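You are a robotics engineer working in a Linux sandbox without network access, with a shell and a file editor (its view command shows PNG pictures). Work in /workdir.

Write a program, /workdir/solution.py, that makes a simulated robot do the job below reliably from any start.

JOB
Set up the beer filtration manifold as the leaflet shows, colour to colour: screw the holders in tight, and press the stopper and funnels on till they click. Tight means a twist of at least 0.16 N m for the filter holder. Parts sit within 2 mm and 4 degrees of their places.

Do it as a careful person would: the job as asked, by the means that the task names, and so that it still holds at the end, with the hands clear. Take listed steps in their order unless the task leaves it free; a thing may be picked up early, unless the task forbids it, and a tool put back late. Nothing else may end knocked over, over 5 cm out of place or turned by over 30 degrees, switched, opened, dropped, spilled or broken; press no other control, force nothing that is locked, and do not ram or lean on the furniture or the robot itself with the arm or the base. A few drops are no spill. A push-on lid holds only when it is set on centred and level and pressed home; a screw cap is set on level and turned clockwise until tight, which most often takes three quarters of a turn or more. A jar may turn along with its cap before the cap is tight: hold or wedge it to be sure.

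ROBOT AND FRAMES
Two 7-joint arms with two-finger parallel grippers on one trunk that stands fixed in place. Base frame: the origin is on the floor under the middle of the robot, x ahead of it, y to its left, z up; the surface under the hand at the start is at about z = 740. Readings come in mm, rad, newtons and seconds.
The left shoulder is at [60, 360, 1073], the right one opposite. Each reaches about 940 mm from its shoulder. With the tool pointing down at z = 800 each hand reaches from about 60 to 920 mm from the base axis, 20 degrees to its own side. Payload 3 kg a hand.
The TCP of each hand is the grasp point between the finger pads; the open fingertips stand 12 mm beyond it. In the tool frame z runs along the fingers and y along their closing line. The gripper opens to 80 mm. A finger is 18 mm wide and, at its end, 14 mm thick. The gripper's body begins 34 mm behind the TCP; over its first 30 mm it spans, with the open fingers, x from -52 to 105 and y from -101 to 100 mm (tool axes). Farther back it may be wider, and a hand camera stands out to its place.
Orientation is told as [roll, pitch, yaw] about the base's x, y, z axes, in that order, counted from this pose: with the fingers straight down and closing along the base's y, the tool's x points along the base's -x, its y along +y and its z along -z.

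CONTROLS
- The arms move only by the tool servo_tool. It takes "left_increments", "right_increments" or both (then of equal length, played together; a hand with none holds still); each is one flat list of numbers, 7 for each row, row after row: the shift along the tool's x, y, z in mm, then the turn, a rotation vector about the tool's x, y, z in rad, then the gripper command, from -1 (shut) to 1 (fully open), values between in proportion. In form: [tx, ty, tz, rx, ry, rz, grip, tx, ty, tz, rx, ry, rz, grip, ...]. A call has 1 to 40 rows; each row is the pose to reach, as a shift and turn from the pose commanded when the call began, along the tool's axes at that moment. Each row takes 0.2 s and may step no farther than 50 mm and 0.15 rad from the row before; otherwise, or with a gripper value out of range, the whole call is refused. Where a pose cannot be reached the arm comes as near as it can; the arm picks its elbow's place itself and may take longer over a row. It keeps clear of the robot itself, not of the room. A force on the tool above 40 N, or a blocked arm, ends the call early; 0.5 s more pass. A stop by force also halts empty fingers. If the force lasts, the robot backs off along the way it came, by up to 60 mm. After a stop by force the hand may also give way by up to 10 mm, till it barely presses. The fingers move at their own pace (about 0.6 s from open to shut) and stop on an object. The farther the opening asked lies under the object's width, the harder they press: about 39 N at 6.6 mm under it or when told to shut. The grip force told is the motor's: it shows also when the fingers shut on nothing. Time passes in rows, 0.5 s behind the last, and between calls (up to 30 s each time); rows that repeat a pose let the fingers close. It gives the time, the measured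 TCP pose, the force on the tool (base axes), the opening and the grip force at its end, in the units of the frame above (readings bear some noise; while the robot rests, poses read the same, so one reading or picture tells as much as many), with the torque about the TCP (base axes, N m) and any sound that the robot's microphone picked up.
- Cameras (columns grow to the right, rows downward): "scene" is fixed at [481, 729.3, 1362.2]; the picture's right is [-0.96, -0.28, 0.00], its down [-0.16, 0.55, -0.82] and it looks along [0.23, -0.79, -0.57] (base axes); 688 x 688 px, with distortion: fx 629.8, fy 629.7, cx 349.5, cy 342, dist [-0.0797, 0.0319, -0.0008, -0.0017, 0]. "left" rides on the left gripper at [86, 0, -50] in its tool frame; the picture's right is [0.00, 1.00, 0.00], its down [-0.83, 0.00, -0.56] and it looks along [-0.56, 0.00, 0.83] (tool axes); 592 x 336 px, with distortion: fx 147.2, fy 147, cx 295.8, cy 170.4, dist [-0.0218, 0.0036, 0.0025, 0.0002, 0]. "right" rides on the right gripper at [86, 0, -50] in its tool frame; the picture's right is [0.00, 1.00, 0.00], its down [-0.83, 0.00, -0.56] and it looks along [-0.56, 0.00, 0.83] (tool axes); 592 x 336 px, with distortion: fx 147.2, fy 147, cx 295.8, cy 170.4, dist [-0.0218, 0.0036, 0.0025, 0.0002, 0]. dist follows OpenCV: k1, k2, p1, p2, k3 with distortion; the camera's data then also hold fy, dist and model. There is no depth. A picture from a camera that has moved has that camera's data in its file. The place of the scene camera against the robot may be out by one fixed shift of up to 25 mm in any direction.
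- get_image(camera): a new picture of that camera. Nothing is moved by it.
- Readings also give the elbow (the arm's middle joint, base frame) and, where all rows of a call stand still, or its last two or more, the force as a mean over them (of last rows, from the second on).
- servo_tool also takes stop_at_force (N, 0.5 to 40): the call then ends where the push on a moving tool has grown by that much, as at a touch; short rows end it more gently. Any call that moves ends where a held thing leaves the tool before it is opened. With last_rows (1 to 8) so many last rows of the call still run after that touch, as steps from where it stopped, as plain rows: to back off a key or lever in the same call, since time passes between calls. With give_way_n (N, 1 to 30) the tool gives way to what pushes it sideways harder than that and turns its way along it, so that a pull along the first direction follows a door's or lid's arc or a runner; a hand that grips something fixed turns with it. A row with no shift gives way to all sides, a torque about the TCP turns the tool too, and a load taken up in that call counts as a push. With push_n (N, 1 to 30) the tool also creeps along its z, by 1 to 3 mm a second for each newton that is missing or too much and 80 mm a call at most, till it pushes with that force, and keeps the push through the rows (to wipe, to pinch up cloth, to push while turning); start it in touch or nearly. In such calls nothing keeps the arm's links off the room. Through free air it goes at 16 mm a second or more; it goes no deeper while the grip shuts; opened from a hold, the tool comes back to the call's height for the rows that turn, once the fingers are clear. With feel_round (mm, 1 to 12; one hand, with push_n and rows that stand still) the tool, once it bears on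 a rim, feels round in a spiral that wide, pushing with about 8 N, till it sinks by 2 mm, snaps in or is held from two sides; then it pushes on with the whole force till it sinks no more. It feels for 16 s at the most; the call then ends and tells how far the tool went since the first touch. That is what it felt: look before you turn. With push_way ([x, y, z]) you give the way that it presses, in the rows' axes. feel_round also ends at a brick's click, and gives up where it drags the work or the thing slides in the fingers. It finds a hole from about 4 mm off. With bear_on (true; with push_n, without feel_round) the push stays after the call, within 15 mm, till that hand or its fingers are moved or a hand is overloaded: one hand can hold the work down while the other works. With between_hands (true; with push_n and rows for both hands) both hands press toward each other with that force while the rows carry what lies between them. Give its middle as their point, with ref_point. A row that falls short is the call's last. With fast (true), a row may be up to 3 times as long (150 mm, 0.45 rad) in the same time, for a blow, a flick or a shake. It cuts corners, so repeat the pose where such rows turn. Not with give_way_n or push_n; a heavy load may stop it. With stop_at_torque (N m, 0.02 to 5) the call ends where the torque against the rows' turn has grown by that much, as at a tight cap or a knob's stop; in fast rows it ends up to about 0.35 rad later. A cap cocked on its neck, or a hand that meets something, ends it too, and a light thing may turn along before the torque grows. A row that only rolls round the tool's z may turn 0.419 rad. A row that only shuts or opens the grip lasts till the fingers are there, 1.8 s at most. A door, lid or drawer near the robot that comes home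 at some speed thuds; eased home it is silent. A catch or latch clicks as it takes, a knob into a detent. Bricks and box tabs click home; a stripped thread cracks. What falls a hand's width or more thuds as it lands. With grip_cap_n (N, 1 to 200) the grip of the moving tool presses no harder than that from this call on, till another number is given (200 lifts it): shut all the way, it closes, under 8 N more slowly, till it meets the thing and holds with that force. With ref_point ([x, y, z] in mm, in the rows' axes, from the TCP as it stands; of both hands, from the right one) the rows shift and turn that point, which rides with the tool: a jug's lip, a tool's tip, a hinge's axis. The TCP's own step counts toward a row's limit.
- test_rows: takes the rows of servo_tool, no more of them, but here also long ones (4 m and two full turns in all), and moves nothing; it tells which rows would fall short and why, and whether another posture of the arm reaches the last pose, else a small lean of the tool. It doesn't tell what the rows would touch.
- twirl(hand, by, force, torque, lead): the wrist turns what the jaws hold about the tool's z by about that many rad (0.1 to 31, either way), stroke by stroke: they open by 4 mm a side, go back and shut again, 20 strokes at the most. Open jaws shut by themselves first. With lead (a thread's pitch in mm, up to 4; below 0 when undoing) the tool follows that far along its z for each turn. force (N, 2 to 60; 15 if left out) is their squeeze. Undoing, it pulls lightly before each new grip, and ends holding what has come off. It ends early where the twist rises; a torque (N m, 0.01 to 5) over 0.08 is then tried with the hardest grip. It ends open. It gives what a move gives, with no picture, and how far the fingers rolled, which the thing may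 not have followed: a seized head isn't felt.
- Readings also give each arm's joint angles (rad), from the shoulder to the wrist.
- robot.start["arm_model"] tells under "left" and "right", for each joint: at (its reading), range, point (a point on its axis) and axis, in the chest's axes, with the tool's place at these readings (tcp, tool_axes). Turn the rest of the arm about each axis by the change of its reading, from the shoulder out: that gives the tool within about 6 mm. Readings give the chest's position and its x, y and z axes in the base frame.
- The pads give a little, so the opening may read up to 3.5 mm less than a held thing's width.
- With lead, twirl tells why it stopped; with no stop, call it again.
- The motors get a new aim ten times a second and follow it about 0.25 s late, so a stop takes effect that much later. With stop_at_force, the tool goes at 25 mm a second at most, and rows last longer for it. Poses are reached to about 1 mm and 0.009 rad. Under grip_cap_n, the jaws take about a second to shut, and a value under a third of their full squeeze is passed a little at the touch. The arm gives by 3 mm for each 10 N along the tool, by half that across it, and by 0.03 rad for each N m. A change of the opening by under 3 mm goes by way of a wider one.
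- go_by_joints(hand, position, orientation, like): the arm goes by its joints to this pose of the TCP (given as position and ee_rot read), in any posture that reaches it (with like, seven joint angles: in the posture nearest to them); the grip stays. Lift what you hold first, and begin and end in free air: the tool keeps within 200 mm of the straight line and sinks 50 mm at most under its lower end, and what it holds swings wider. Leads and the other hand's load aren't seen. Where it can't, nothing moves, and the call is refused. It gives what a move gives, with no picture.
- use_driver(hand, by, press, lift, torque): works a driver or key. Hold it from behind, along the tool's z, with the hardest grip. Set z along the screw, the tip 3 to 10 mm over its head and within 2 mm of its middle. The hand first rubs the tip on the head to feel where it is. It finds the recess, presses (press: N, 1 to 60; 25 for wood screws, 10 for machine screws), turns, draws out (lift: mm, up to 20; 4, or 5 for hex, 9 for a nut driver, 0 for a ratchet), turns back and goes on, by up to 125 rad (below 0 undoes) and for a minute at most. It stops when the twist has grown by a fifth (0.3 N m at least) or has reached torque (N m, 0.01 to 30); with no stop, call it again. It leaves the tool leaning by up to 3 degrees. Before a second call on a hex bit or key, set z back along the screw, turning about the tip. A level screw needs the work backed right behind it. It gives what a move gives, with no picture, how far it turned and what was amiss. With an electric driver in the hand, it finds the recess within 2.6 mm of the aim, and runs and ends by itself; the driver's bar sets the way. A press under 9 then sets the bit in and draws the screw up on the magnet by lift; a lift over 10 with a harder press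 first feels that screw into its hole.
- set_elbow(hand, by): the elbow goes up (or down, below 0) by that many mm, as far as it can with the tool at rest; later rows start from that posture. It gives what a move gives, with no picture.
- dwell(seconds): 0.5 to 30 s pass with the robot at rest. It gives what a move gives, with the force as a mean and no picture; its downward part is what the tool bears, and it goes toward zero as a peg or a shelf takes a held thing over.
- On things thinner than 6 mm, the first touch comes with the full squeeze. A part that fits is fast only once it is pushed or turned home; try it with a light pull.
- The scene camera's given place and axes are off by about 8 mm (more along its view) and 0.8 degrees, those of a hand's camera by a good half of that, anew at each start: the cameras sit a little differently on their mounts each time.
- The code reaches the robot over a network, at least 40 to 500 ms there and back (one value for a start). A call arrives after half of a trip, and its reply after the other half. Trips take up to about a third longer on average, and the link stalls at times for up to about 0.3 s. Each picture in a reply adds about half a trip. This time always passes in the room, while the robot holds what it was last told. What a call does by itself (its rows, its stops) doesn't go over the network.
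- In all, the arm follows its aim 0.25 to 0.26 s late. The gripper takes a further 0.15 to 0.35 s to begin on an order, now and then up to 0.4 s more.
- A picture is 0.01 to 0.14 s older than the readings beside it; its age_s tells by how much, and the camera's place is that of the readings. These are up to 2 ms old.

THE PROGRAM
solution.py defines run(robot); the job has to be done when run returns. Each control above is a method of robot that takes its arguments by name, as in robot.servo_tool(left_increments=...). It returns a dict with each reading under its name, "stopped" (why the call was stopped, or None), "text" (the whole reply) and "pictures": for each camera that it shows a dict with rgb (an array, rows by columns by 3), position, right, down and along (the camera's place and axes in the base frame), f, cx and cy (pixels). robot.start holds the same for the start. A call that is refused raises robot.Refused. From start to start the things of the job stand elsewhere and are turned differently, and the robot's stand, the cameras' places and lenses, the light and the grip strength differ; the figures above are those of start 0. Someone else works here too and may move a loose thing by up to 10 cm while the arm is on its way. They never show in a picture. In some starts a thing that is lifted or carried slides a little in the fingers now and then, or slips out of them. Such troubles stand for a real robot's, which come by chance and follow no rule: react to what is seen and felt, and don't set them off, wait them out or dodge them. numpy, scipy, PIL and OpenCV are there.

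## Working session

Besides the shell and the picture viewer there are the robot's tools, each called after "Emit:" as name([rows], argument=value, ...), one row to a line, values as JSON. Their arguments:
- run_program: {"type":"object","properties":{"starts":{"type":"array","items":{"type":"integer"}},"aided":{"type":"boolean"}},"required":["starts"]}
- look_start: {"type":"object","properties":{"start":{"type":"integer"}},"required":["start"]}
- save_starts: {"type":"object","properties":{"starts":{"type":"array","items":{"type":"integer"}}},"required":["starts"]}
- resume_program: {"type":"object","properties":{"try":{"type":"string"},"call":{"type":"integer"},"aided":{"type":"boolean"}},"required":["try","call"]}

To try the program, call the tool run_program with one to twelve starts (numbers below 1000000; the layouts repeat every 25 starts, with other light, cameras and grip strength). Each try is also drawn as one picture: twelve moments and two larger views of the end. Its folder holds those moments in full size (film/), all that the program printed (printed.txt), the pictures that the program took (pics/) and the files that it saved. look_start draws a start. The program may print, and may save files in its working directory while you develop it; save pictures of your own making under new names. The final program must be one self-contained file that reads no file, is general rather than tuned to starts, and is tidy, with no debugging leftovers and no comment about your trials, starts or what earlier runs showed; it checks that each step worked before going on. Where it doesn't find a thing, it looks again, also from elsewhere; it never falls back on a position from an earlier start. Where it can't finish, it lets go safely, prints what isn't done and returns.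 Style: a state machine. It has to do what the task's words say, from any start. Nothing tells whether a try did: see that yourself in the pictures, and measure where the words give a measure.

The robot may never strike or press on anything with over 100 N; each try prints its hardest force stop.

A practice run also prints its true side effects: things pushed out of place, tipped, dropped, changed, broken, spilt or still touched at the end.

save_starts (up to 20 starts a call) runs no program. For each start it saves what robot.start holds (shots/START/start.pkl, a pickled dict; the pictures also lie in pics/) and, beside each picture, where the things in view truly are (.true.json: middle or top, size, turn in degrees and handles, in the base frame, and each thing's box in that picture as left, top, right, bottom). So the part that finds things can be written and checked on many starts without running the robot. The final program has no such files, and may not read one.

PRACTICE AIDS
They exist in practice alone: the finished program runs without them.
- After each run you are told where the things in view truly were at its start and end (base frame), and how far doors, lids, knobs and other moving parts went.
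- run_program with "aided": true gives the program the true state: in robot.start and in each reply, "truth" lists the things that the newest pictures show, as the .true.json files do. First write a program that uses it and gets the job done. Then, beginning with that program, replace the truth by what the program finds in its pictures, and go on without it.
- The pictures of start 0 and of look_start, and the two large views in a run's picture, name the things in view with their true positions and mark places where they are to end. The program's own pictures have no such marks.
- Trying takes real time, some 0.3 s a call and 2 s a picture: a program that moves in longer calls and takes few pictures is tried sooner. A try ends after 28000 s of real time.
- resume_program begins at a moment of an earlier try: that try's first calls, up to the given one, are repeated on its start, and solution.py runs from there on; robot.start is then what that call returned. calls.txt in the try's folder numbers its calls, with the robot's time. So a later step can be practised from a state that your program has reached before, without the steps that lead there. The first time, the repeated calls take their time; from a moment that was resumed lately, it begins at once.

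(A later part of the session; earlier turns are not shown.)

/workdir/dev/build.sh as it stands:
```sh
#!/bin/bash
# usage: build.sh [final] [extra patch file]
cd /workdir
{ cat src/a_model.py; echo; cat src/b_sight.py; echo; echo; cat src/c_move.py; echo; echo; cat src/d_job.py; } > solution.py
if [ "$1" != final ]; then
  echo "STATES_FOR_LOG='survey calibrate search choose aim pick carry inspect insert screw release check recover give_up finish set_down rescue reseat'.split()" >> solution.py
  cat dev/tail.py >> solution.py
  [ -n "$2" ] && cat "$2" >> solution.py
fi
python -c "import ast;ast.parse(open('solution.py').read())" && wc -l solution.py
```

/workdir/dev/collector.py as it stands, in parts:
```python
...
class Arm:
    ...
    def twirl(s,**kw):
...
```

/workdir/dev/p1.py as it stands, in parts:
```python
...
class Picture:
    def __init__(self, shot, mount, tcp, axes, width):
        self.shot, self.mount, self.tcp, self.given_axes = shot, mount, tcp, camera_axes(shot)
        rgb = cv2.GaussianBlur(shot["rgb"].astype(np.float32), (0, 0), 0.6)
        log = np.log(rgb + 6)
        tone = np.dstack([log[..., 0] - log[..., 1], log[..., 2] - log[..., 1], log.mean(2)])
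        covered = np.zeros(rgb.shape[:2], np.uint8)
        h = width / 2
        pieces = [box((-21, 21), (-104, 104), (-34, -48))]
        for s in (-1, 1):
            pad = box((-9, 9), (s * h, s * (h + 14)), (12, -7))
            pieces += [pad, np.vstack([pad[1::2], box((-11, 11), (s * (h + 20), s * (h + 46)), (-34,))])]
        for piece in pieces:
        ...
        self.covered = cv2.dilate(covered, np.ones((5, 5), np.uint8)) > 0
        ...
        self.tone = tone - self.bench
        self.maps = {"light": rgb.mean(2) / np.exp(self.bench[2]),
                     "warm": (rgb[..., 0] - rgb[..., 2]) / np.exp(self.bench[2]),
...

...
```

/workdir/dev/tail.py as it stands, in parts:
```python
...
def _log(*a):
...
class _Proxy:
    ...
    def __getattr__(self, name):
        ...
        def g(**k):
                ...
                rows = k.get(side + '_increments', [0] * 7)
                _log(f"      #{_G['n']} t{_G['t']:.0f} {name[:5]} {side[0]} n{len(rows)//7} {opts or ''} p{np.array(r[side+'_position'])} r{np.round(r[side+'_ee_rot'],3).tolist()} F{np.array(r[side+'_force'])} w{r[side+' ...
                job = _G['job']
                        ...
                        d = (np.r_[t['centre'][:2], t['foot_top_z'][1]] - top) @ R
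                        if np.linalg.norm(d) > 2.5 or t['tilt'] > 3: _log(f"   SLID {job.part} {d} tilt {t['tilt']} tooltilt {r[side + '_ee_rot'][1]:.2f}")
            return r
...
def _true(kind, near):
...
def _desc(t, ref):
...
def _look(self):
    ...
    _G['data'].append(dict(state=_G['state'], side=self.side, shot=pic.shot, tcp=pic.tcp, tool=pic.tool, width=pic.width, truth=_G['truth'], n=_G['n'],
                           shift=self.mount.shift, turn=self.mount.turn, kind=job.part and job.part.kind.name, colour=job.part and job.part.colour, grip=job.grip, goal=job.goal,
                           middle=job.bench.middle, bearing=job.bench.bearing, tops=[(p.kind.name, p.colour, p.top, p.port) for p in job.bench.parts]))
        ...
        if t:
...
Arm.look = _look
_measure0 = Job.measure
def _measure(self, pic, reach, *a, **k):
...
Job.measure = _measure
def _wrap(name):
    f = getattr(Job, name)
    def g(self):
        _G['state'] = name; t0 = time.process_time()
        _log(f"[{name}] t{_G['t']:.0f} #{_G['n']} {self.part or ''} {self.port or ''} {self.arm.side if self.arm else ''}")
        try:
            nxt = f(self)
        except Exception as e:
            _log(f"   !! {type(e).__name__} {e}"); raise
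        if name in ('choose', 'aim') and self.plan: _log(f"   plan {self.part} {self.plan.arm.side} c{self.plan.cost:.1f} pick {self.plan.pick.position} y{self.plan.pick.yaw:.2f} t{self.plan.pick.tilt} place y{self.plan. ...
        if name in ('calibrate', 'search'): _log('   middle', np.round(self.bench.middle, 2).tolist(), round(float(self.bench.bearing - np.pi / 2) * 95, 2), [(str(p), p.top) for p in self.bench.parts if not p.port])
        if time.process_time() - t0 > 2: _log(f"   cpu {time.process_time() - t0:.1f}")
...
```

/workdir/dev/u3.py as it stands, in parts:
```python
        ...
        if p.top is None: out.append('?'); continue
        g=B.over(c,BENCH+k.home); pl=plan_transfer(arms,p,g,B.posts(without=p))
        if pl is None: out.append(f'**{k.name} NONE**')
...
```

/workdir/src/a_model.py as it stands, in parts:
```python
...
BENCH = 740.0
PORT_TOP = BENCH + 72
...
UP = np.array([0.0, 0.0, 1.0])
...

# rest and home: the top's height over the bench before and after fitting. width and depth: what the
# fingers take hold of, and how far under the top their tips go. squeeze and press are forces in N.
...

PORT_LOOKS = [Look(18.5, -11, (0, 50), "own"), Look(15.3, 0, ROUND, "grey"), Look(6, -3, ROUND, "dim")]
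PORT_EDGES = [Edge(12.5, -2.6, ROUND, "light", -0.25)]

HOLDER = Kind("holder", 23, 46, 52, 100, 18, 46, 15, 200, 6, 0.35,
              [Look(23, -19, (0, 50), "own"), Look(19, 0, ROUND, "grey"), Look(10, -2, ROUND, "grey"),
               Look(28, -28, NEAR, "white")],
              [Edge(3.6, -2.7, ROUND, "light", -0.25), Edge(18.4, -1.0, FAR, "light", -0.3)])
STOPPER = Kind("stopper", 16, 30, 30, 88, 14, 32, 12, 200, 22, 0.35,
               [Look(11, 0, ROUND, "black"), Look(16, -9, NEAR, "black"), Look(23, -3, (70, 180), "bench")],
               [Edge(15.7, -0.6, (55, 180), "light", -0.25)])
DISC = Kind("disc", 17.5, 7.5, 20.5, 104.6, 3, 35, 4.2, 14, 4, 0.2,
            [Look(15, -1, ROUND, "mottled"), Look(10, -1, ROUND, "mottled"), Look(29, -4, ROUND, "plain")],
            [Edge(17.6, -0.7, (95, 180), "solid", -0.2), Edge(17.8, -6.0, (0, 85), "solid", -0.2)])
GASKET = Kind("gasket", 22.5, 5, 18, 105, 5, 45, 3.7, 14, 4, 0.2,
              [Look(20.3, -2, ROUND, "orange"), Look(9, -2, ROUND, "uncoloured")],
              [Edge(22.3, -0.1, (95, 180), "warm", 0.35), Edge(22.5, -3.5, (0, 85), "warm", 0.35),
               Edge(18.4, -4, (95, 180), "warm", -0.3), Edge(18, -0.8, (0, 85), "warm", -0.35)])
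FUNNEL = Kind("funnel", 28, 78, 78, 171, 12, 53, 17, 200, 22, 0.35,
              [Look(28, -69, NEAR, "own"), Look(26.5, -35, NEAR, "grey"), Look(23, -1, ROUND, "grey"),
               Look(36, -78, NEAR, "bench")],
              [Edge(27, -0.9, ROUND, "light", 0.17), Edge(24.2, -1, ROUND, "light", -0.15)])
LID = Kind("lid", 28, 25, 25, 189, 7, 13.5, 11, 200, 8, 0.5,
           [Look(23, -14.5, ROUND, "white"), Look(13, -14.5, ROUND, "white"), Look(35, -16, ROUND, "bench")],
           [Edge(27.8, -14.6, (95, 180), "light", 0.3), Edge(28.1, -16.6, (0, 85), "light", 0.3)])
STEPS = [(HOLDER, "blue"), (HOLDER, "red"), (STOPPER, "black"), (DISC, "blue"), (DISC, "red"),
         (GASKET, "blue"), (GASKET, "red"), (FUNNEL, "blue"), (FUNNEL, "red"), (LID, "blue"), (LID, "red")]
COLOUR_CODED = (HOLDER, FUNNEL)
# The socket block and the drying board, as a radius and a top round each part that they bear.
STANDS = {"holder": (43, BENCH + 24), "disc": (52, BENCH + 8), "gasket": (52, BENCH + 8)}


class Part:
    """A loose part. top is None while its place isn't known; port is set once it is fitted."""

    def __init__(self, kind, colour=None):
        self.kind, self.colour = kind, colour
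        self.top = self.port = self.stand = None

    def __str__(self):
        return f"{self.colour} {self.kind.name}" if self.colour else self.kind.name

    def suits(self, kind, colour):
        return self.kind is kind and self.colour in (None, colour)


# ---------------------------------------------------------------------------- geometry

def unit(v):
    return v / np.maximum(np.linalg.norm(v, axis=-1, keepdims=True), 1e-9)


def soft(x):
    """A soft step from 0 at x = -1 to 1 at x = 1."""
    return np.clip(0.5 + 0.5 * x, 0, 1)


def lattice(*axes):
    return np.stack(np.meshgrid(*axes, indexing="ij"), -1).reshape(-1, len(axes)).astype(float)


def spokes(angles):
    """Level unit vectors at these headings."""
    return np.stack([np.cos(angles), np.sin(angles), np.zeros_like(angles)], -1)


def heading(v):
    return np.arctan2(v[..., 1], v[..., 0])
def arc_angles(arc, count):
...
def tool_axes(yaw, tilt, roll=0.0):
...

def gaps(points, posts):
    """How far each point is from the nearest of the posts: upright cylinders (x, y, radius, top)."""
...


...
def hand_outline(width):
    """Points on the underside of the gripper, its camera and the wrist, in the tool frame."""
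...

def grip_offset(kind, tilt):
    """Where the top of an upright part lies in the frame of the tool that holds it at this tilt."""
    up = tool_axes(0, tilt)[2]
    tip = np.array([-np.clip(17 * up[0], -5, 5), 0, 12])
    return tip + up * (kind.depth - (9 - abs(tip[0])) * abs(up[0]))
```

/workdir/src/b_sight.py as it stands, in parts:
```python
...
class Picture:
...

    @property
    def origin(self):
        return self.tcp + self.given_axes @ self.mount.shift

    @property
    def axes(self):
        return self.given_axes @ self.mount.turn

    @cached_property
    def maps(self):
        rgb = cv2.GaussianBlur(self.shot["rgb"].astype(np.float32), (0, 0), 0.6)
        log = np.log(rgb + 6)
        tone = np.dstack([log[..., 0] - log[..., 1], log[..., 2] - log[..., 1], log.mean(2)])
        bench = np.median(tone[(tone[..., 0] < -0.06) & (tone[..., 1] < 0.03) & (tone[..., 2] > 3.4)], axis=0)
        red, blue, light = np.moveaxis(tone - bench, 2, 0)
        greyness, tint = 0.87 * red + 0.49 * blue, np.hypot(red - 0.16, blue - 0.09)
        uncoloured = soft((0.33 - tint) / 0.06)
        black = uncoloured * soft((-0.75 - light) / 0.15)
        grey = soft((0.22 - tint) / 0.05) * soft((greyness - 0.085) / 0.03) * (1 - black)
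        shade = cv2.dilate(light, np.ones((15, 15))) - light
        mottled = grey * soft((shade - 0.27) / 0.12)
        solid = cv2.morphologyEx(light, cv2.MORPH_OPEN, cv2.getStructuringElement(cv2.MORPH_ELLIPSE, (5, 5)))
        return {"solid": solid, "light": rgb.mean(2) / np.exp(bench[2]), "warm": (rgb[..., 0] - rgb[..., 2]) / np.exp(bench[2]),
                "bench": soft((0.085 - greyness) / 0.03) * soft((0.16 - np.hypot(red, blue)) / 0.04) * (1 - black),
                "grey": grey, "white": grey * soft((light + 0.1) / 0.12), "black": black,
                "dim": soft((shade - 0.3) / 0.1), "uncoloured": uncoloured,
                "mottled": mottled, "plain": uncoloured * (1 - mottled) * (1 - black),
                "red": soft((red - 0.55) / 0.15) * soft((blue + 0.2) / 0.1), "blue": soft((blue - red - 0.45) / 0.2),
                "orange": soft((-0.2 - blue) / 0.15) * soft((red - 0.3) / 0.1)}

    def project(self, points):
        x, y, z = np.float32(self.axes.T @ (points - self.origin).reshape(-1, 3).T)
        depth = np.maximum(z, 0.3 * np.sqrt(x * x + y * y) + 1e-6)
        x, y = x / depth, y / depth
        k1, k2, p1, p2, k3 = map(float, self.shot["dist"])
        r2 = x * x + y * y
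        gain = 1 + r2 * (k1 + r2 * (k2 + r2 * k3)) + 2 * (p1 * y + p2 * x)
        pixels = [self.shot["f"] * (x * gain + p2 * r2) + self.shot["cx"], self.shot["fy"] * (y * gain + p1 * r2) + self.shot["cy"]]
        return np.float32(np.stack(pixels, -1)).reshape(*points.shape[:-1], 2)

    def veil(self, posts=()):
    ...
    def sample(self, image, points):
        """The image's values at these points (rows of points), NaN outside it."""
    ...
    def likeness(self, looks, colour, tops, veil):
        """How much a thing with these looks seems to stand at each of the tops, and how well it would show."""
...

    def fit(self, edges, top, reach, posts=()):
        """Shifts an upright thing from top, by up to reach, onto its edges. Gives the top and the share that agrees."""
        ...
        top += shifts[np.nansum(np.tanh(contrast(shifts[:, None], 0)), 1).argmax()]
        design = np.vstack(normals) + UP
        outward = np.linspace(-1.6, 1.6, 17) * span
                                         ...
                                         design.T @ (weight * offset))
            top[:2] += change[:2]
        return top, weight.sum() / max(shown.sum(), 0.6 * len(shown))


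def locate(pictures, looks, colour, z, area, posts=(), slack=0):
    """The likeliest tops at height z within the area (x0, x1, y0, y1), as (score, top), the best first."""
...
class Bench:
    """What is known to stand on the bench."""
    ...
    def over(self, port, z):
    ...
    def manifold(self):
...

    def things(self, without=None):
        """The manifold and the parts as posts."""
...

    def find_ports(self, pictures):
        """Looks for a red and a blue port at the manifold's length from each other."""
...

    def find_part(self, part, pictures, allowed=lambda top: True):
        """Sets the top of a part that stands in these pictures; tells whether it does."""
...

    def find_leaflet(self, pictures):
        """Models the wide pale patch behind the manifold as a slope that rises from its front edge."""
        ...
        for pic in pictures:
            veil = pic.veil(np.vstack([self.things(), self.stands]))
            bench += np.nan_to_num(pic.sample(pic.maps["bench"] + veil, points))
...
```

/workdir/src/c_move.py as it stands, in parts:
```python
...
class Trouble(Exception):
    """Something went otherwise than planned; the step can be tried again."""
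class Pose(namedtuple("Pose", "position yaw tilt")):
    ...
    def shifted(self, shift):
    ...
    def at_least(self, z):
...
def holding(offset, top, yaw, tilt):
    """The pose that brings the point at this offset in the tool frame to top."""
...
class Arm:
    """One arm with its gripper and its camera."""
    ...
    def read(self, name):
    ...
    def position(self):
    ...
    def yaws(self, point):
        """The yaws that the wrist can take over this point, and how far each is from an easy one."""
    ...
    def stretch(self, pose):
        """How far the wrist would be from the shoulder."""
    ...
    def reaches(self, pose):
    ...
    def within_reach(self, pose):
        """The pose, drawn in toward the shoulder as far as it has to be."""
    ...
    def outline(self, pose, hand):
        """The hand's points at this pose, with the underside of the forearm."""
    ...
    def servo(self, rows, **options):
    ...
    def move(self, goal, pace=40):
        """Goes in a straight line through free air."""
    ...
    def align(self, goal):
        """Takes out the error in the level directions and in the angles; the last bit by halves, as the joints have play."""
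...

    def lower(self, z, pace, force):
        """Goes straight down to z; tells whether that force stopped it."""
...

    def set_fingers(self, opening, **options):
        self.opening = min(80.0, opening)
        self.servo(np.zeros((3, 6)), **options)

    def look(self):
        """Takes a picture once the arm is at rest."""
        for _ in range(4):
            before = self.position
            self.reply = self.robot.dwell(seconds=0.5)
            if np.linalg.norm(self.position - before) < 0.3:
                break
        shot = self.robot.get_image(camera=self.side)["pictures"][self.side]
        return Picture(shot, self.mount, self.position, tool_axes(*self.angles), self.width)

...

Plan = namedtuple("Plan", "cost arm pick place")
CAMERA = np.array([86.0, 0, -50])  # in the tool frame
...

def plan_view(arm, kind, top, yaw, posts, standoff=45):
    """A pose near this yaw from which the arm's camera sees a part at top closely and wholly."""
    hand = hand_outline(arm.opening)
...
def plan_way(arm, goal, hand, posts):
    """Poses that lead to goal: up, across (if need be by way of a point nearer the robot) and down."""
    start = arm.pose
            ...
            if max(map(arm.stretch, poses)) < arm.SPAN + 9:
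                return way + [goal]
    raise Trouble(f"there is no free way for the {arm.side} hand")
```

```bash
cd /workdir && python - <<'EOF'
p='src/a_model.py'; s=open(p).read()
old=s[s.index("# rest and home:"):s.index("PORT_LOOKS =")]
s=s.replace(old,'''# rest and home: the top's height over the bench before and after fitting; entry: how far over home the
# part first meets its seat. width and depth: what the fingers take hold of, and how far under the top their
# tips go; pat: their opening to press on the top. squeeze and press are in N; lean is the tool's most tilt.
Kind = namedtuple("Kind", "name radius height rest home entry width depth pat squeeze press lean looks edges")

''')
s=s.replace('"holder", 23, 46, 52, 100, 18, 46, 15, 200, 6, 0.35','"holder", 23, 46, 52, 100, 18, 46, 15, 24, 200, 6, 0.35')
s=s.replace('"stopper", 16, 30, 30, 88, 14, 32, 12, 200, 22, 0.35','"stopper", 16, 30, 30, 88, 14, 32, 12, 3, 200, 22, 0.35')
s=s.replace('"disc", 17.5, 7.5, 20.5, 104.6, 3, 35, 4.2, 14, 4, 0.2','"disc", 17.5, 7.5, 20.5, 104.6, 3, 35, 5.2, 3, 14, 5, 0.2')
s=s.replace('"gasket", 22.5, 5, 18, 105, 5, 45, 3.7, 14, 4, 0.2','"gasket", 22.5, 5, 18, 105, 5, 45, 6, 38, 14, 5, 0.2')
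s=s.replace('"funnel", 28, 78, 78, 171, 12, 53, 17, 200, 22, 0.35','"funnel", 28, 78, 78, 171, 12, 53, 17, 38, 200, 22, 0.35')
s=s.replace('"lid", 28, 25, 25, 189, 7, 13.5, 11, 200, 8, 0.5','"lid", 28, 25, 25, 189, 7, 13.5, 11, 3, 200, 8, 0.5')
old=s[s.index("COLOUR_CODED ="):s.index("# ---------------------------------------------------------------------------- geometry")]
s=s.replace(old,'''COLOUR_CODED = (HOLDER, FUNNEL)
CLICKING = (STOPPER, FUNNEL)
ON_STANDS = (HOLDER, DISC, GASKET)  # on the socket block or on the drying board's rails
THREAD = 6  # how far a holder screws down


class Part:
    """A part of the kit. Its top is None while its place isn't known; its port is set once it is fitted."""

    def __init__(self, kind, colour=None):
        self.kind, self.colour = kind, colour
        self.top = self.port = None
        self.axis = UP  # None while it may lie at any height and slant
        self.last_seen = self.stand = None
        self.fallen = False
        self.ruled_out = []

    def __str__(self):
        return f"{self.colour} {self.kind.name}" if self.colour else self.kind.name

    def suits(self, kind, colour):
        return self.kind is kind and self.colour in (None, colour)

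    def lose(self):
        if self.top is not None:
            self.last_seen, self.top = self.top, None

    def doubt(self):
        self.fallen, self.axis, self.port = True, None, None

    @property
    def depth(self):
        """A part that has left its stand leaves no room for the fingertips under it."""
        return min(self.kind.depth, self.kind.height - 1.3) if self.fallen else self.kind.depth

    @property
    def post(self):
        return np.r_[self.top[:2], self.kind.radius, self.top[2]]


''')
s=s.replace('''def grip_offset(kind, tilt):
    """Where the top of an upright part lies in the frame of the tool that holds it at this tilt."""''','''def grip_offset(depth, tilt):
    """Where a part's top lies in the frame of a tool that holds it this deep, tilted against the part's axis."""''').replace("(kind.depth - (9","(depth - (9")
s=s.replace('''def gaps(points, posts):''','''def upright_frame(axis):
    """The least turn that takes the vertical to this axis."""
    return Rotation.align_vectors([axis], [UP])[0].as_matrix()


def gaps(points, posts):''')
open(p,'w').write(s)

p='src/b_sight.py'; s=open(p).read()
old=s[s.index("    def fit(self, edges"):s.index("        design = np.vstack(normals)")]
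s=s.replace(old,'''    def fit(self, edges, top, reach, posts=(), axis=UP):
        """Shifts a thing across its axis, by up to reach, onto its edges. Gives its top and the share that agrees."""
        frame, veil = upright_frame(axis), self.veil(posts)
        images = [self.maps[edge.channel] + veil for edge in edges]
        span = max(0.7, 0.9 * np.linalg.norm(self.origin - top) / self.shot["f"])
        facing = heading((self.origin - top) @ frame)
        normals = [spokes(facing + arc_angles(edge.arc, (edge.arc[1] - edge.arc[0]) // 5)) for edge in edges]

        def contrast(shift, outward):
            steps = []
            for edge, normal, image in zip(edges, normals, images):
                inside, outside = (self.sample(image, top + (shift + edge.z * UP + (edge.r + outward + side) * normal) @ frame.T)
                                   for side in (-span, span))
                steps.append((inside - outside) / edge.step)
            return np.concatenate(steps, -1)

        shifts = lattice(*2 * [np.arange(-reach, reach + 0.1, 0.8)], (0,))
        top = top + frame @ shifts[np.nansum(np.tanh(contrast(shifts[:, None], 0)), 1).argmax()]
''')
s=s.replace("            top[:2] += change[:2]\n","            top = top + frame[:, :2] @ change[:2]\n")
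s=s.replace('''def locate(pictures''','''def triangulate(pictures, edges, top, reach, posts, axis):
    """How well the pictures agree on a thing with this axis near top, and where its top is."""
    tops, shares = zip(*(pic.fit(edges, top, reach, posts, axis) for pic in pictures))
    rays = unit(np.array(tops) - [pic.origin for pic in pictures])
    across = [share ** 2 * (np.eye(3) - np.outer(ray, ray)) + 1e-4 * np.eye(3) for ray, share in zip(rays, shares)]
    top = np.linalg.solve(sum(across), sum(a @ t for a, t in zip(across, tops)))
    misses = np.linalg.norm(np.cross(tops - top, rays), axis=1)
    return np.mean(shares / (1 + (misses / 2) ** 2)), top


def find_pose(pictures, edges, top, posts):
    """The agreement, top and axis of a thing near top that may lie at any height, slanted by up to 35 degrees."""
    slope, best = np.zeros(2), None
    for step, count, reach in [(0.22, 2, 14), (0.1, 1, 3), (0.05, 1, 2)]:
        slopes = slope + step * lattice(*2 * [np.arange(-count, count + 1)])
        trials = [(*triangulate(pictures, edges, top, reach, posts, unit(np.r_[s, 1])), s) for s in slopes]
        best, top, slope = max(trials, key=lambda trial: trial[0])
    return best, top, unit(np.r_[slope * (np.linalg.norm(slope) > 0.08), 1])


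def locate(pictures''')
old=s[s.index("    def things(self, without=None):"):s.index("    def find_ports")]
s=s.replace(old,'''    @property
    def loose(self):
        return [part for part in self.parts if not part.port]

    def things(self, without=()):
        """The manifold and the parts as posts."""
        return np.vstack([self.manifold(), *(part.post for part in self.parts if part.top is not None and part not in without)])

    def beside(self, part):
        """The things that might hide the part: those that aren't under it."""
        posts = self.things(without=[part])
        under = (np.linalg.norm(posts[:, :2] - part.top[:2], axis=1) < 8) | (posts[:, 3] < part.top[2] - 10)
        return posts[~under]

    def stands(self):
        """The socket block and the drying board with its rails as posts, told from the parts that they bore."""
        holders, discs, gaskets = ([part.stand for part in self.parts if part.kind is kind and part.stand is not None]
                                   for kind in ON_STANDS)
        posts = [(*place, 43, BENCH + 24) for place in holders]
        if discs and len(gaskets) == 2:
            across = unit(gaskets[1] - gaskets[0])
            along = np.array([across[1], -across[0]])
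            along *= np.sign(along @ (discs[0] - gaskets[0]))
            board, rails = lattice(np.linspace(-27, 97, 9), np.linspace(-72, 72, 10)), lattice(np.arange(-27, 98, 5), (-42, 42))
            for places, radius, height in [(board, 11, 2.5), (rails, 6, 9.5)]:
                posts += [(*place, radius, BENCH + height) for place in np.mean(gaskets, 0) + places @ [along, across]]
        return np.array(posts).reshape(-1, 4)

    def posts(self, without=()):
        """All that the hand has to keep clear of."""
        return np.vstack([self.things(without), self.stands(), self.leaflet])

    def free_spots(self, part):
        """Places in front of the manifold to set the part down on, the best first."""
        offsets = lattice(np.arange(-300, 301, 30), (-130, -165, -200))
        spots = self.middle + offsets @ [self.along, self.back]
        posts = self.posts(without=[part])
        room = (np.linalg.norm(spots[:, None] - posts[:, :2], axis=2) - posts[:, 2]).min(1)
        order = np.argsort(0.1 * abs(offsets[:, 0]) - np.minimum(room, 110))
        return [np.r_[spots[k], BENCH + part.kind.height] for k in order[:12] if room[k] > part.kind.radius + 20]

''')
old=s[s.index("    def find_part(self"):s.index("    def find_leaflet")]
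s=s.replace(old,'''    def find_part(self, part, pictures):
        """Sets the top of a part that shows in these pictures."""
        kind, others = part.kind, self.things()
        area = (*self.AREA[:2], self.middle[1] - 580, self.middle[1] + 580)
        hiding = others if kind in ON_STANDS or part.fallen else np.vstack([others, self.stands()])
        z = BENCH + ((kind.rest + kind.height) / 2 if part.fallen else kind.rest)
        gaskets = [other.stand for other in self.parts if other.kind is GASKET and other.stand is not None]
        for score, top in locate(pictures, kind.looks, part.colour, z, area, hiding, 4 * part.fallen):
            free = gaps(top[None] * [1, 1, 0], others)[0] > kind.radius - 12
            by_gasket = any(abs(np.linalg.norm(top[:2] - place) - 70) < 15 for place in gaskets)
            new = sum(np.linalg.norm(top[:2] - place[:2]) < 15 for place in part.ruled_out) < 2
            if score > 0.25 and free and new and (kind is not DISC or by_gasket or part.last_seen is not None):
                self.settle(part, top)
                return

    def settle(self, part, top):
        part.top = top
        if part.kind in ON_STANDS and not part.fallen:
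            part.stand = top[:2]

    def take_stock(self, pictures):
        """Looks in these pictures for each part whose place isn't known; gives those still missing."""
        for kind, part in product((HOLDER, FUNNEL, GASKET, DISC, STOPPER, LID), self.parts):
            if part.kind is kind and part.top is None:
                self.find_part(part, pictures)
        return [part for part in self.parts if part.top is None]

    def update(self, pic, but):
        """Corrects the places of the loose parts that the picture shows closely, and forgets those that are gone."""
        for part in self.loose:
            if part is but or part.fallen or part.top is None or np.linalg.norm(pic.origin - part.top) > 220:
                continue
            others = self.beside(part)
            top, share = pic.fit(part.kind.edges, part.top, 6, others)
            (score,), (weight,) = pic.likeness(part.kind.looks, part.colour, top[None], pic.veil(others))
            if weight > 0.6 and share > 0.6:
                self.settle(part, top)
            elif weight > 0.6 and share < 0.2 and score < 0.1:
                part.lose()

''')
s=s.replace("np.vstack([self.things(), self.stands]))","np.vstack([self.things(), self.stands()]))")
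s=s.replace('''        solid = cv2.morphologyEx(light, cv2.MORPH_OPEN, cv2.getStructuringElement(cv2.MORPH_ELLIPSE, (5, 5)))
''','''        green = soft((0.085 - greyness) / 0.03) * soft((0.16 - np.hypot(red, blue)) / 0.04) * (1 - black)
        backing = cv2.morphologyEx(light, cv2.MORPH_OPEN, cv2.getStructuringElement(cv2.MORPH_ELLIPSE, (5, 5))) + 0.4 * green
''').replace('''{"solid": solid, "light"''','''{"light"''').replace('''                "bench": soft((0.085 - greyness) / 0.03) * soft((0.16 - np.hypot(red, blue)) / 0.04) * (1 - black),
                "grey": grey,''','''                "bench": green, "backing": backing, "grey": grey,''')
open(p,'w').write(s)
p='src/a_model.py'; s=open(p).read(); s=s.replace('"solid"','"backing"'); open(p,'w').write(s)

p='src/c_move.py'; s=open(p).read()
old=s[s.index("    def lower(self"):s.index("    def set_fingers")]
s=s.replace(old,'''    def feel(self, z, pace, force):
        """Goes straight down or up to z; tells whether it was stopped on the way, as by that force."""
        way = (z - self.position[2]) * tool_axes(*self.angles)[2]
        count = int(np.clip(np.ceil(np.linalg.norm(way) / pace), 1, 40))
        self.servo([np.r_[way * (k + 1) / count, 0, 0, 0] for k in range(count)], stop_at_force=force)
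        return bool(self.reply["stopped"])

    def press(self, z, force):
        """Goes down slowly until it pushes with that force, or a little past z; tells whether it clicked."""
        self.feel(z - 2.5 - 0.3 * force, 0.7, force)
        return self.clicked

    def feel_round(self, force):
        """Lets what the hand holds find its seat under this push; tells whether it clicked."""
        down = -tool_axes(*self.angles)[2]
        self.servo(np.zeros((2, 6)), push_n=force, feel_round=4, push_way=[float(value) for value in down])
        return self.clicked

    @property
    def clicked(self):
        return any(line.startswith("heard") and ("snap" in line or "click" in line) for line in self.reply["text"].splitlines())

''')
s=s.replace('''    def set_fingers(self, opening, **options):
        self.opening = min(80.0, opening)
        self.servo(np.zeros((3, 6)), **options)
''','''    def set_fingers(self, opening, **options):
        if options or abs(opening - self.width) > 1.5:
            self.opening = opening
            self.servo(np.zeros((3, 6)), **options)
''')
old=s[s.index("Plan = namedtuple"):s.index("def plan_view")]
s=s.replace(old,'''Plan = namedtuple("Plan", "cost arm part goal pick place")
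CAMERA = np.array([86.0, 0, -50])  # in the tool frame
FINGER_ROOM = 14  # how much wider than a part the fingers open
SAFE_Z = BENCH + 90  # over every loose part, wherever it may have got to


def best_grip(arm, part, top, axis, tilt, posts, banned=()):
    """The cheapest (cost, pose) from which the arm holds the part, tilted against its axis, or None."""
    hand, offset = hand_outline(part.kind.width + FINGER_ROOM), grip_offset(part.depth, tilt)
    under = (np.linalg.norm(posts[:, :2] - top[:2], axis=1) < 8) & (posts[:, 3] > PORT_TOP - 30)
    posts, best = posts[~under], None
    for yaw, twist in sorted(arm.yaws(top), key=lambda pair: pair[1]):
        if best and best[0] < 3 * twist:
            break
        ahead, aside, up = tool_axes(yaw, 0).T @ axis * [-1, 1, -1]
        pose = holding(offset, top, yaw, tilt + np.arctan2(ahead, up))
        if abs(aside) > 0.07 or any(side == arm.side and abs(yaw - bad) < 0.3 for side, bad in banned):
            continue
        if arm.reaches(pose) and arm.reaches(pose.shifted(60 * UP).at_least(BENCH + 150)):
            points = arm.outline(pose, hand)
            room = gaps(points, posts).min()
            cost = 3 * twist + 3 * max(0, 8 - room) + 0.15 * max(0, arm.stretch(pose) - 670)
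            if room > 3 and points[:, 2].min() > BENCH + 0.2 and (best is None or cost < best[0]):
                best = cost, pose
    return best


def plan_transfer(arms, part, goal, posts, banned=()):
    """The cheapest Plan for one arm to bring the part's top to goal, or None."""
    plans = []
    for tilt, arm in product((0, -0.1, 0.1, -0.2, 0.2, -0.35, 0.35, -0.5, 0.5), arms):
        base = 30 * abs(tilt) + 0.01 * abs(part.top[1] - arm.shoulder[1])
        if abs(tilt) > part.kind.lean or any(plan.cost < base for plan in plans):
            continue
        place = best_grip(arm, part, goal, UP, tilt, posts)
        pick = place and best_grip(arm, part, part.top, part.axis, tilt, posts, banned)
        if pick:
            plans.append(Plan(base + pick[0] + place[0], arm, part, goal, pick[1], place[1]))
    return cheapest(plans)


def cheapest(plans):
    return min(filter(None, plans), key=lambda plan: plan.cost, default=None)


''')
open(p,'w').write(s)
EOF
cat > src/d_job.py <<'EOF'
# ---------------------------------------------------------------------------- the job

class Stuck(Exception):
    """The job can't be taken any further."""


class Job:
    """The state machine. Each state is a method that does its part and gives the next state."""

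    MOST_DETOURS = 12  # for one step

    def __init__(self, robot):
        self.robot = robot
        self.arms = [Arm(robot, "left"), Arm(robot, "right")]
        self.bench = Bench()
        self.steps = list(STEPS)
        self.pictures = []
        self.arm = self.plan = None
        self.port = None  # where the plan leads; None: to a spot on the bench
        self.grip = None  # the held part's top in the tool frame
        self.banned = []  # (side, yaw) of grips that went wrong
        self.detours = 0

    def run(self):
        state = self.survey
        while state:
            try:
                state = state() if self.detours <= self.MOST_DETOURS else self.give_up()
            except (Trouble, self.robot.Refused) as trouble:
                print(f"{state.__name__}: {trouble}")
                self.detours += 1
                state = self.recover
            except Stuck as reason:
                print(reason)
                state = self.give_up

    # ---- helpers

    @property
    def part(self):
        return self.plan.part

    def holds(self):
        return -4 < self.arm.width - self.part.kind.width < 2

    def hand(self):
        """The outline of the working hand with what it holds, in the tool frame, with room for that to slide."""
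        if self.grip is None:
            return hand_outline(self.arm.opening)
        kind = self.part.kind
        foot = kind.radius * spokes(np.linspace(0, 2 * np.pi, 12, endpoint=False)) - (kind.height + 8) * UP
        return np.vstack([hand_outline(kind.width), self.grip + foot @ self.plan.place.axes])

    def use(self, arm):
        """Makes this arm the working one, once the other is out of its way."""
        if self.arm not in (None, arm):
            self.travel(self.arm.park)
        self.arm = arm

    def use_near(self, spot):
        """Changes to the arm on the spot's side, unless the working one gets there with ease."""
        if self.arm.sign * spot[1] < -150 or np.linalg.norm(spot[:2] - self.arm.shoulder[:2]) > 720:
            self.use(self.arms[int(spot[1] < 0)])

    def travel(self, goal):
        """Takes the working hand to goal over the things on the bench, and feels its way down among them."""
        arm = self.arm
        for pose in plan_way(arm, goal, self.hand(), self.bench.posts()):
            arm.move(pose, 15 if arm.position[2] < SAFE_Z else 40)
        arm.move(goal.at_least(SAFE_Z + 15))
        if arm.position[2] > goal.position[2] + 3 and arm.feel(goal.position[2], 5, 6):
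            raise Trouble("the hand was stopped on its way down")

    def look_from(self, pose):
        self.arm.set_fingers(80)
        self.travel(self.arm.within_reach(pose))
        return self.arm.look()

    def overview(self, spot, yaw, height):
        """A picture with the camera this high over the bench and a little short of the spot."""
        return self.look_from(holding(CAMERA, np.r_[spot[:2], BENCH + height] - 40 * spokes(yaw), yaw, 0.0))

    def come_over(self, opening, tips_z):
        """Brings upright fingers, opened that wide, over the part in its port, their tips at that height."""
        posts = self.bench.posts(without=[self.part])
        for arm in sorted(self.arms, key=lambda arm: arm is not self.arm):
            grip = best_grip(arm, self.part, self.plan.goal, UP, 0.0, posts)
            if grip:
                self.use(arm)
                arm.set_fingers(opening)
                pose = grip[1]._replace(position=np.r_[self.plan.goal[:2], tips_z + 12])
                self.travel(pose)
                arm.align(pose)
                return
        raise Stuck(f"no hand gets over the {self.port} port")

    def let_go(self):
        self.arm.set_fingers(self.part.kind.width + FINGER_ROOM)
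        self.grip = None
        self.arm.move(self.arm.pose.shifted((self.part.depth + 15) * UP), 8)

    # ---- getting to know the bench

    def survey(self):
        """Looks over the bench from the robot's side until it has found the manifold."""
        for arm in self.arms:
            arm.move(arm.park)
            self.pictures.append(arm.look())
        for x, y in [(430, 130), (560, 200), (400, 20), (620, 60)]:
            for arm in self.arms:
                arm.move(arm.park._replace(position=np.array([x, y * arm.sign, 1000.0])))
                self.pictures.append(arm.look())
                arm.move(arm.park)
            if self.bench.find_ports(self.pictures):
                self.bench.find_leaflet(self.pictures)
                return self.calibrate
        raise Stuck("the manifold wasn't found")

    def calibrate(self):
        """Shows each hand's camera the ports from several sides, which tells its mount and their places."""
        views = [(0, 0, 250), (40, 1.4, 200), (45, 0.3, 185), (-45, -0.2, 185), (-20, -1.4, 200), (0, -2.6, 210)]
        for arm in self.arms:
            self.use(arm)
            self.pictures.append(self.overview(self.bench.middle + [-20, 330 * arm.sign], 0.0, 260))
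            close = [self.overview(self.bench.middle + [0, y * arm.sign], yaw * arm.sign, height + 8 * self.detours)
                     for y, yaw, height in views]
            self.pictures += close
            if not self.bench.calibrate(close):
                raise Trouble(f"the {arm.side} camera's pictures of the ports don't agree")
        self.bench.take_stock(self.pictures)
        self.bench.find_leaflet(self.pictures)
        self.pictures = []
        return self.choose

    def search(self):
        """Looks afresh for the parts whose place isn't known: round where one was last seen, then all over."""
        missing = [part for part in self.bench.parts if part.top is None]
        near = next((part.last_seen[:2] for part in missing if part.last_seen is not None), self.bench.middle)
        spots = self.bench.middle + lattice((-170, 60), (-420, -210, 0, 210, 420))
        views = [(near, 0.8), (near, -0.8)] + [(spot, 0.0) for spot in sorted(spots, key=lambda spot: np.linalg.norm(spot - near))]
        fresh = []
        for spot, turn in views:
            self.use_near(spot)
            fresh.append(self.overview(spot, heading(spot - self.arm.shoulder[:2]) + turn, 220))
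            if len(fresh) > 1:
                missing = self.bench.take_stock(fresh)
            if not missing:
                return self.choose
        raise Stuck("not found: " + ", ".join(map(str, missing)))

    def inspect(self):
        """Looks from three sides at a part that may have fallen, to tell its height and its slant."""
        part = next(part for part in self.bench.loose if part.axis is None)
        self.use_near(part.top)
        self.arm.set_fingers(80)
        ahead = heading(part.top - self.arm.shoulder) + 0.4 * self.detours % 1
        pictures = [self.look_from(plan_view(self.arm, part.kind, part.top, ahead + turn * self.arm.sign, self.bench.posts(), 65))
                    for turn in (0.9, -0.9, -2.7)]
        agreement, top, axis = find_pose(pictures, part.kind.edges, part.top, self.bench.beside(part))
        self.seen = agreement, top, axis
        if agreement < 0.22:
            part.ruled_out.append(part.top)
            part.top = None
            raise Trouble(f"the {part} can't be made out")
        part.top, part.axis = top, axis
        return self.choose

    # ---- planning

    def choose(self):
        """Plans the next step, or else a move that makes room for it."""
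        bench = self.bench
        if not self.steps:
            return self.finish
        if any(part.top is None for part in bench.parts):
            return self.search
        if any(part.axis is None for part in bench.parts):
            return self.inspect
        kind, self.port = self.steps[0]
        goal = bench.over(self.port, BENCH + kind.home)
        parts = [part for part in bench.loose if part.suits(kind, self.port)]
        self.plan = cheapest(plan_transfer(self.arms, part, goal, bench.posts([part]), self.banned) for part in parts)
        for part in self.shut_in() if self.plan else self.in_the_way(parts, goal):
            aside = self.plan_aside(part)
            if aside:
                self.plan, self.port = aside, None
                self.detours += 1
                break
        if self.plan:
            return self.aim
        if not self.banned:
            raise Stuck(f"there is no way to bring the {kind.name} to the {self.port} port")
        self.banned = []
        return self.choose

    def shut_in(self):
        """The loose parts that would be hard to get at once the planned one is in its place."""
        goal = self.plan.goal
        posts = np.vstack([self.bench.posts(without=self.bench.loose), np.r_[goal[:2], self.part.kind.radius, goal[2]]])
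        for part in self.bench.loose:
            if part is not self.part and np.linalg.norm((part.top - goal)[:2]) < 130:
                ports = [port for kind, port in self.steps[1:] if part.suits(kind, port)]
                plan = plan_transfer(self.arms, part, self.bench.over(ports[-1], BENCH + part.kind.home), posts)
                if not plan or plan.cost > 22:
                    yield part

    def in_the_way(self, parts, goal):
        """For each of these parts, the loose one that keeps the hand from it; failing that, the part itself."""
        for part in parts:
            plan = plan_transfer(self.arms, part, goal, self.bench.posts(without=self.bench.loose), self.banned)
            if plan:
                hand = plan.arm.outline(plan.pick, hand_outline(part.kind.width + FINGER_ROOM))
                others = [other for other in self.bench.loose if other is not part]
                yield from sorted(others, key=lambda other: gaps(hand, other.post[None]).min())[:1]
        yield from parts

    def plan_aside(self, part):
        plans = (plan_transfer(self.arms, part, spot, self.bench.posts([part]), self.banned) for spot in self.bench.free_spots(part))
        return next(filter(None, plans), None)

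    # ---- one part's way to its place

    def aim(self):
        """Has a close look at the part and at what is round it, and settles the grip."""
        part, bench = self.part, self.bench
        self.use(self.plan.arm)
        self.arm.set_fingers(80)
        pic = self.look_from(plan_view(self.arm, part.kind, part.top, self.plan.pick.yaw, bench.posts()))
        top, share = pic.fit(part.kind.edges, part.top, 14, bench.beside(part), part.axis)
        self.seen = share, top
        if share < 0.27:
            part.ruled_out.append(part.top)
            part.lose()
            raise Trouble(f"the {part} isn't where it was")
        bench.settle(part, top)
        bench.update(pic, but=part)
        plan = plan_transfer([self.arm], part, self.plan.goal, bench.posts([part]), self.banned)
        if plan is None or any(other.top is None for other in bench.parts):
            self.detours += 1
            return self.choose
        self.plan = plan
        return self.pick

    def pick(self):
        """Checks the part's place once more from right over it, and takes hold of it."""
        arm, part, kind, pose = self.arm, self.part, self.part.kind, self.plan.pick
        self.banned.append((arm.side, pose.yaw))
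        arm.set_fingers(kind.width + FINGER_ROOM)
        self.travel(pose.shifted((part.depth + 18) * UP))
        pic, others = arm.look(), self.bench.beside(part)
        top, share = pic.fit(kind.edges, part.top, 8, others, part.axis)
        self.seen = share, top
        in_view = pic.likeness(kind.looks, part.colour, part.top[None], pic.veil(others))[1][0] > 0.7
        if in_view and share < 0.2:
            self.banned.pop()
            part.lose()
            raise Trouble(f"the {part} has gone")
        if in_view and share > 0.3 and np.linalg.norm(top - part.top) > 3.5:
            self.banned.pop()
            part.doubt()
            raise Trouble(f"the {part} doesn't stand as it seemed to")
        arm.align(pose)
        if arm.feel(pose.position[2], 2, 5) and arm.position[2] - pose.position[2] > 0.4 * part.depth:
            raise Trouble(f"the fingers met something round the {part}")
        arm.align(pose)
        arm.set_fingers(0, grip_cap_n=kind.squeeze)
        if not self.holds():
            part.doubt()
            raise Trouble(f"the fingers missed the {part}")
        self.banned.pop()
        self.grip = (part.top - arm.position) @ tool_axes(*arm.angles) * [1, 0, 1]
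        part.lose()
        return self.lift

    def lift(self):
        """Draws the part gently off its stand, stepping away from the manifold if it catches."""
        arm, bench = self.arm, self.bench
        away = np.r_[bench.back * np.sign(bench.back @ (arm.position[:2] - bench.middle)), 0]
        for _ in range(4):
            if not arm.feel(self.plan.pick.position[2] + 30, 4, 10):
                return self.carry
            if not self.holds():
                break
            arm.move(arm.pose.shifted(4 * away), 2)
        raise Trouble(f"the {self.part} didn't come up")

    def carry(self):
        """Brings the part to just over its place."""
        _, yaw, tilt = self.plan.place
        self.travel(holding(self.grip, self.plan.goal + (self.part.kind.entry + 14) * UP, yaw, tilt))
        if not self.holds():
            raise Trouble(f"the {self.part} has slipped out")
        return self.insert if self.port else self.set_down

    def set_down(self):
        """Stands the part on the bench."""
        part, (_, yaw, tilt) = self.part, self.plan.place
        self.arm.press(holding(self.grip, self.plan.goal, yaw, tilt).position[2], 4)
        self.let_go()
        part.top, part.axis, part.fallen = self.plan.goal, UP, part.kind in ON_STANDS
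        return self.choose

    def insert(self):
        """Sets the part into its seat and presses it down."""
        arm, part, kind, (_, yaw, tilt) = self.arm, self.part, self.part.kind, self.plan.place
        seat = holding(self.grip, self.plan.goal + THREAD * (kind is HOLDER) * UP, yaw, tilt)
        arm.align(seat)
        if not arm.feel(seat.position[2] + kind.entry + 4, 2, 4):
            arm.align(seat)
        clicked = arm.press(seat.position[2], kind.press)
        high = arm.position[2] - seat.position[2] > 2.5
        if self.holds() and not clicked and (high or kind in CLICKING):
            arm.feel_round(kind.press)
        if not self.holds():
            raise Trouble(f"the {part} has slipped out")
        self.let_go()
        part.top, part.axis, part.port = self.plan.goal, UP, self.port
        return self.screw if kind is HOLDER else self.check

    def screw(self):
        """Turns the holder clockwise until it is tight."""
        top = self.plan.goal[2] + THREAD
        self.come_over(HOLDER.width + FINGER_ROOM, top + 12)
        arm = self.arm
        if arm.feel(top - HOLDER.depth + 12, 2, 5):
            raise Trouble(f"the fingers met something round the {self.part}")
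        for _ in range(3):
            arm.reply = self.robot.twirl(hand=arm.side, by=15, force=20, torque=0.24, lead=3)
            arm.opening = arm.width
            if "torque asked for" in (arm.reply["stopped"] or ""):
                self.let_go()
                return self.check
        raise Trouble(f"the {self.part} doesn't get tight")

    def check(self):
        """Presses on the part with the fingertips, which beds it down and tells whether it sits at its height."""
        part, kind, top = self.part, self.part.kind, self.plan.goal[2]
        self.come_over(kind.pat, top + 16)
        self.arm.press(top + 12, kind.press)
        error = self.arm.position[2] - 12 - top
        self.seen = error
        self.arm.move(self.arm.pose.at_least(top + 32), 8)
        if not -2.5 < error < 1.2:
            part.doubt()
            raise Trouble(f"the {part} sits {error:+.1f} mm off its height")
        self.steps.pop(0)
        self.banned, self.detours = [], 0
        return self.choose

    # ---- troubles and the end

    def recover(self):
        """Gets the hand clear and notes what is no longer sure, to try the step again."""
        arm = self.arm
        if arm is None:
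            return self.survey
        arm.rest()
        if self.grip is not None and self.holds():
            arm.feel(arm.position[2] + 20, 4, 15)
            return self.carry
        if self.grip is not None:
            self.grip, self.part.last_seen = None, arm.position
            self.part.doubt()
        arm.set_fingers(min(80, arm.width + 8))
        arm.move(arm.pose.shifted(20 * UP).at_least(SAFE_Z + 15), 10)
        if self.pictures:
            return self.calibrate
        return self.choose

    def give_up(self):
        print("Not done: " + ", ".join(f"{kind.name} at the {port} port" for kind, port in self.steps))
        return None

    def finish(self):
        self.travel(self.arm.park)
        print("The manifold is set up.")
        return None


def run(robot):
    Job(robot).run()
EOF
python - <<'EOF'
p='/workdir/src/c_move.py'; s=open(p).read()
s=s.replace('''    def look(self):
        """Takes a picture once the arm is at rest."""
        for _ in range(4):''','''    def rest(self):
        """Waits until the arm stands still."""
        for _ in range(4):''').replace('''                break
        shot = self.robot''','''                break

    def look(self):
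        self.rest()
        shot = self.robot''')
s=s.replace('''    """Poses that lead to goal: up, across (if need be by way of a point nearer the robot) and down."""''','''    """Poses that lead to over goal: up and across, if need be by way of a point nearer the robot."""''').replace("return way + [goal]","return way")
s=s.replace('''    """A pose near this yaw''','''    """A pose near this yaw''')
open(p,'w').write(s)
p='/workdir/dev/tail.py'; s=open(p).read()
old=s[s.index("_measure0 = Job.measure"):s.index("def _wrap")]
s=s.replace(old,'')
s=s.replace("kind=job.part and job.part.kind.name, colour=job.part and job.part.colour, grip=job.grip, goal=job.goal,","kind=job.plan and job.part.kind.name, colour=job.plan and job.part.colour, grip=job.grip, goal=job.plan and job.plan.goal, flags=[(p.fallen, p.axis, p.stand, p.last_seen) for p in job.bench.parts],")
s=s.replace("{self.part or ''} {self.port","{self.part if self.plan else ''} {self.port")
s=s.replace('''        try:
            nxt = f(self)
        except Exception as e:
            _log(f"   !! {type(e).__name__} {e}"); raise
''','''        self.seen = None; who = next((p for p in self.bench.loose if p.axis is None), None) if name == 'inspect' else self.plan and self.part
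        try:
            nxt = f(self)
        except Exception as e:
            _log(f"   !! {type(e).__name__} {e}"); raise
        finally:
            if self.seen is not None and name == 'check': _log(f"   pat {who} {self.seen:.1f} {_desc(_true(who.kind, self.plan.goal), self.plan.goal)}")
            elif self.seen is not None:
                t = _true(who.kind, self.seen[1])
                _log(f"   seen {who} {self.seen[0]:.2f} at {self.seen[1]} {np.round(self.seen[2:], 2).tolist() or ''} {_desc(t, self.seen[1])} {t and t['centre']}")
''')
s=s.replace("'survey calibrate","'survey calibrate")
s=s.replace("if np.linalg.norm(d) > 2.5 or t['tilt'] > 3:","if np.linalg.norm(d) > 3.2 or t['tilt'] > 4:")
s=s.replace("(r['stopped'] or '')[:150]} {heard or ''}\")","(r['stopped'] or '').split(';')[0].replace('the force on the tool changed by as much as was asked', 'FORCE')[:110]} {heard or ''}\")\n                if 'feel_round' in k: _log('   FEEL', [l for l in r['text'].split('\\n') if not l.startswith(('left', 'right', 'chest', 'time', 'truth'))][:4])")
open(p,'w').write(s)
p='/workdir/dev/build.sh'; s=open(p).read()
s=s.replace("survey calibrate search choose aim pick carry inspect insert screw release check recover give_up finish set_down rescue reseat","survey calibrate search choose aim pick lift carry inspect insert screw check recover give_up finish set_down unscrew")
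open(p,'w').write(s)
EOF
cat > /tmp/p.py <<'EOF'
# dev patch: drop flat parts (and others) on purpose after the lift, with a random side step
_rng = np.random.default_rng(int(time.time() * 1000) % 100000)
_lift0 = Job.lift; _dropped = []
def _lift(self):
    nxt = _lift0(self)
    if self.part.kind.name in DROP and _dropped.count(self.steps[0]) < DROP[self.part.kind.name]:
        _dropped.append(self.steps[0]); a = self.arm
        a.move(a.pose.shifted(np.r_[_rng.uniform(-1, 1, 2) * SIDE, _rng.uniform(*DZ)]), 15)
        a.set_fingers(self.part.kind.width + 6); a.set_fingers(0)
        _log('   DROPPED', self.part); raise Trouble('dropped on purpose')
    return nxt
_lift.__name__ = 'lift'; Job.lift = _lift
DROP = {'disc': 1, 'gasket': 1}; SIDE = 50; DZ = (0, 15)
EOF
cp /tmp/p.py dev/p_drop.py; dev/build.sh dev dev/p_drop.py; cd dev; sed -i 's/B.posts(without=p)/B.posts([p])/; s/if k.name in STANDS: p.stand=.*/if k in ON_STANDS: p.stand=p.top[:2]/' u3.py; python u3.py | tail -25 | cut -c1-220
```

```text
1277 solution.py
1 | 0.2s
[]
2 | 1.6s | disc:r t-0.1 y-0.0 c6 | lid:l t-0.5 y-0.3 c18
3 | 0.2s
4 | 0.2s
5 | 0.8s | funnel:l t-0.2 y-0.1 c13
6 | 0.9s | lid:r t-0.35 y-0.1 c14
7 | 0.2s
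8 | 2.0s | lid:r t-0.35 y0.4 c15 | **lid NONE**
9 | 1.6s | lid:r t0.5 y0.2 c18
10 | 0.7s | stopper:r t-0.1 y-0.2 c13 | funnel:l t0.1 y-0.1 c6
11 | 1.5s | lid:r t-0.5 y-0.2 c21
12 | 0.3s | lid:l t-0.1 y-0.1 c7
13 | 2.2s | stopper:r t-0.35 y0.3 c21 | funnel:r t-0.35 y0.7 c27 | lid:r t0.1 y-0.3 c7
14 | 0.2s
15 | 0.7s | stopper:r t-0.1 y0.3 c9 | disc:r t-0.1 y0.1 c10
16 | 1.0s | lid:l t-0.35 y-0.4 c17
17 | 1.8s | lid:l t-0.35 y-0.1 c14 | **lid NONE**
18 | 0.2s
19 | 0.7s
20 | 0.4s | funnel:r t0.1 y0.0 c7
21 | 0.2s
22 | 0.2s
23 | 0.2s
24 | 0.4s | stopper:r t0.1 y0.1 c6
```

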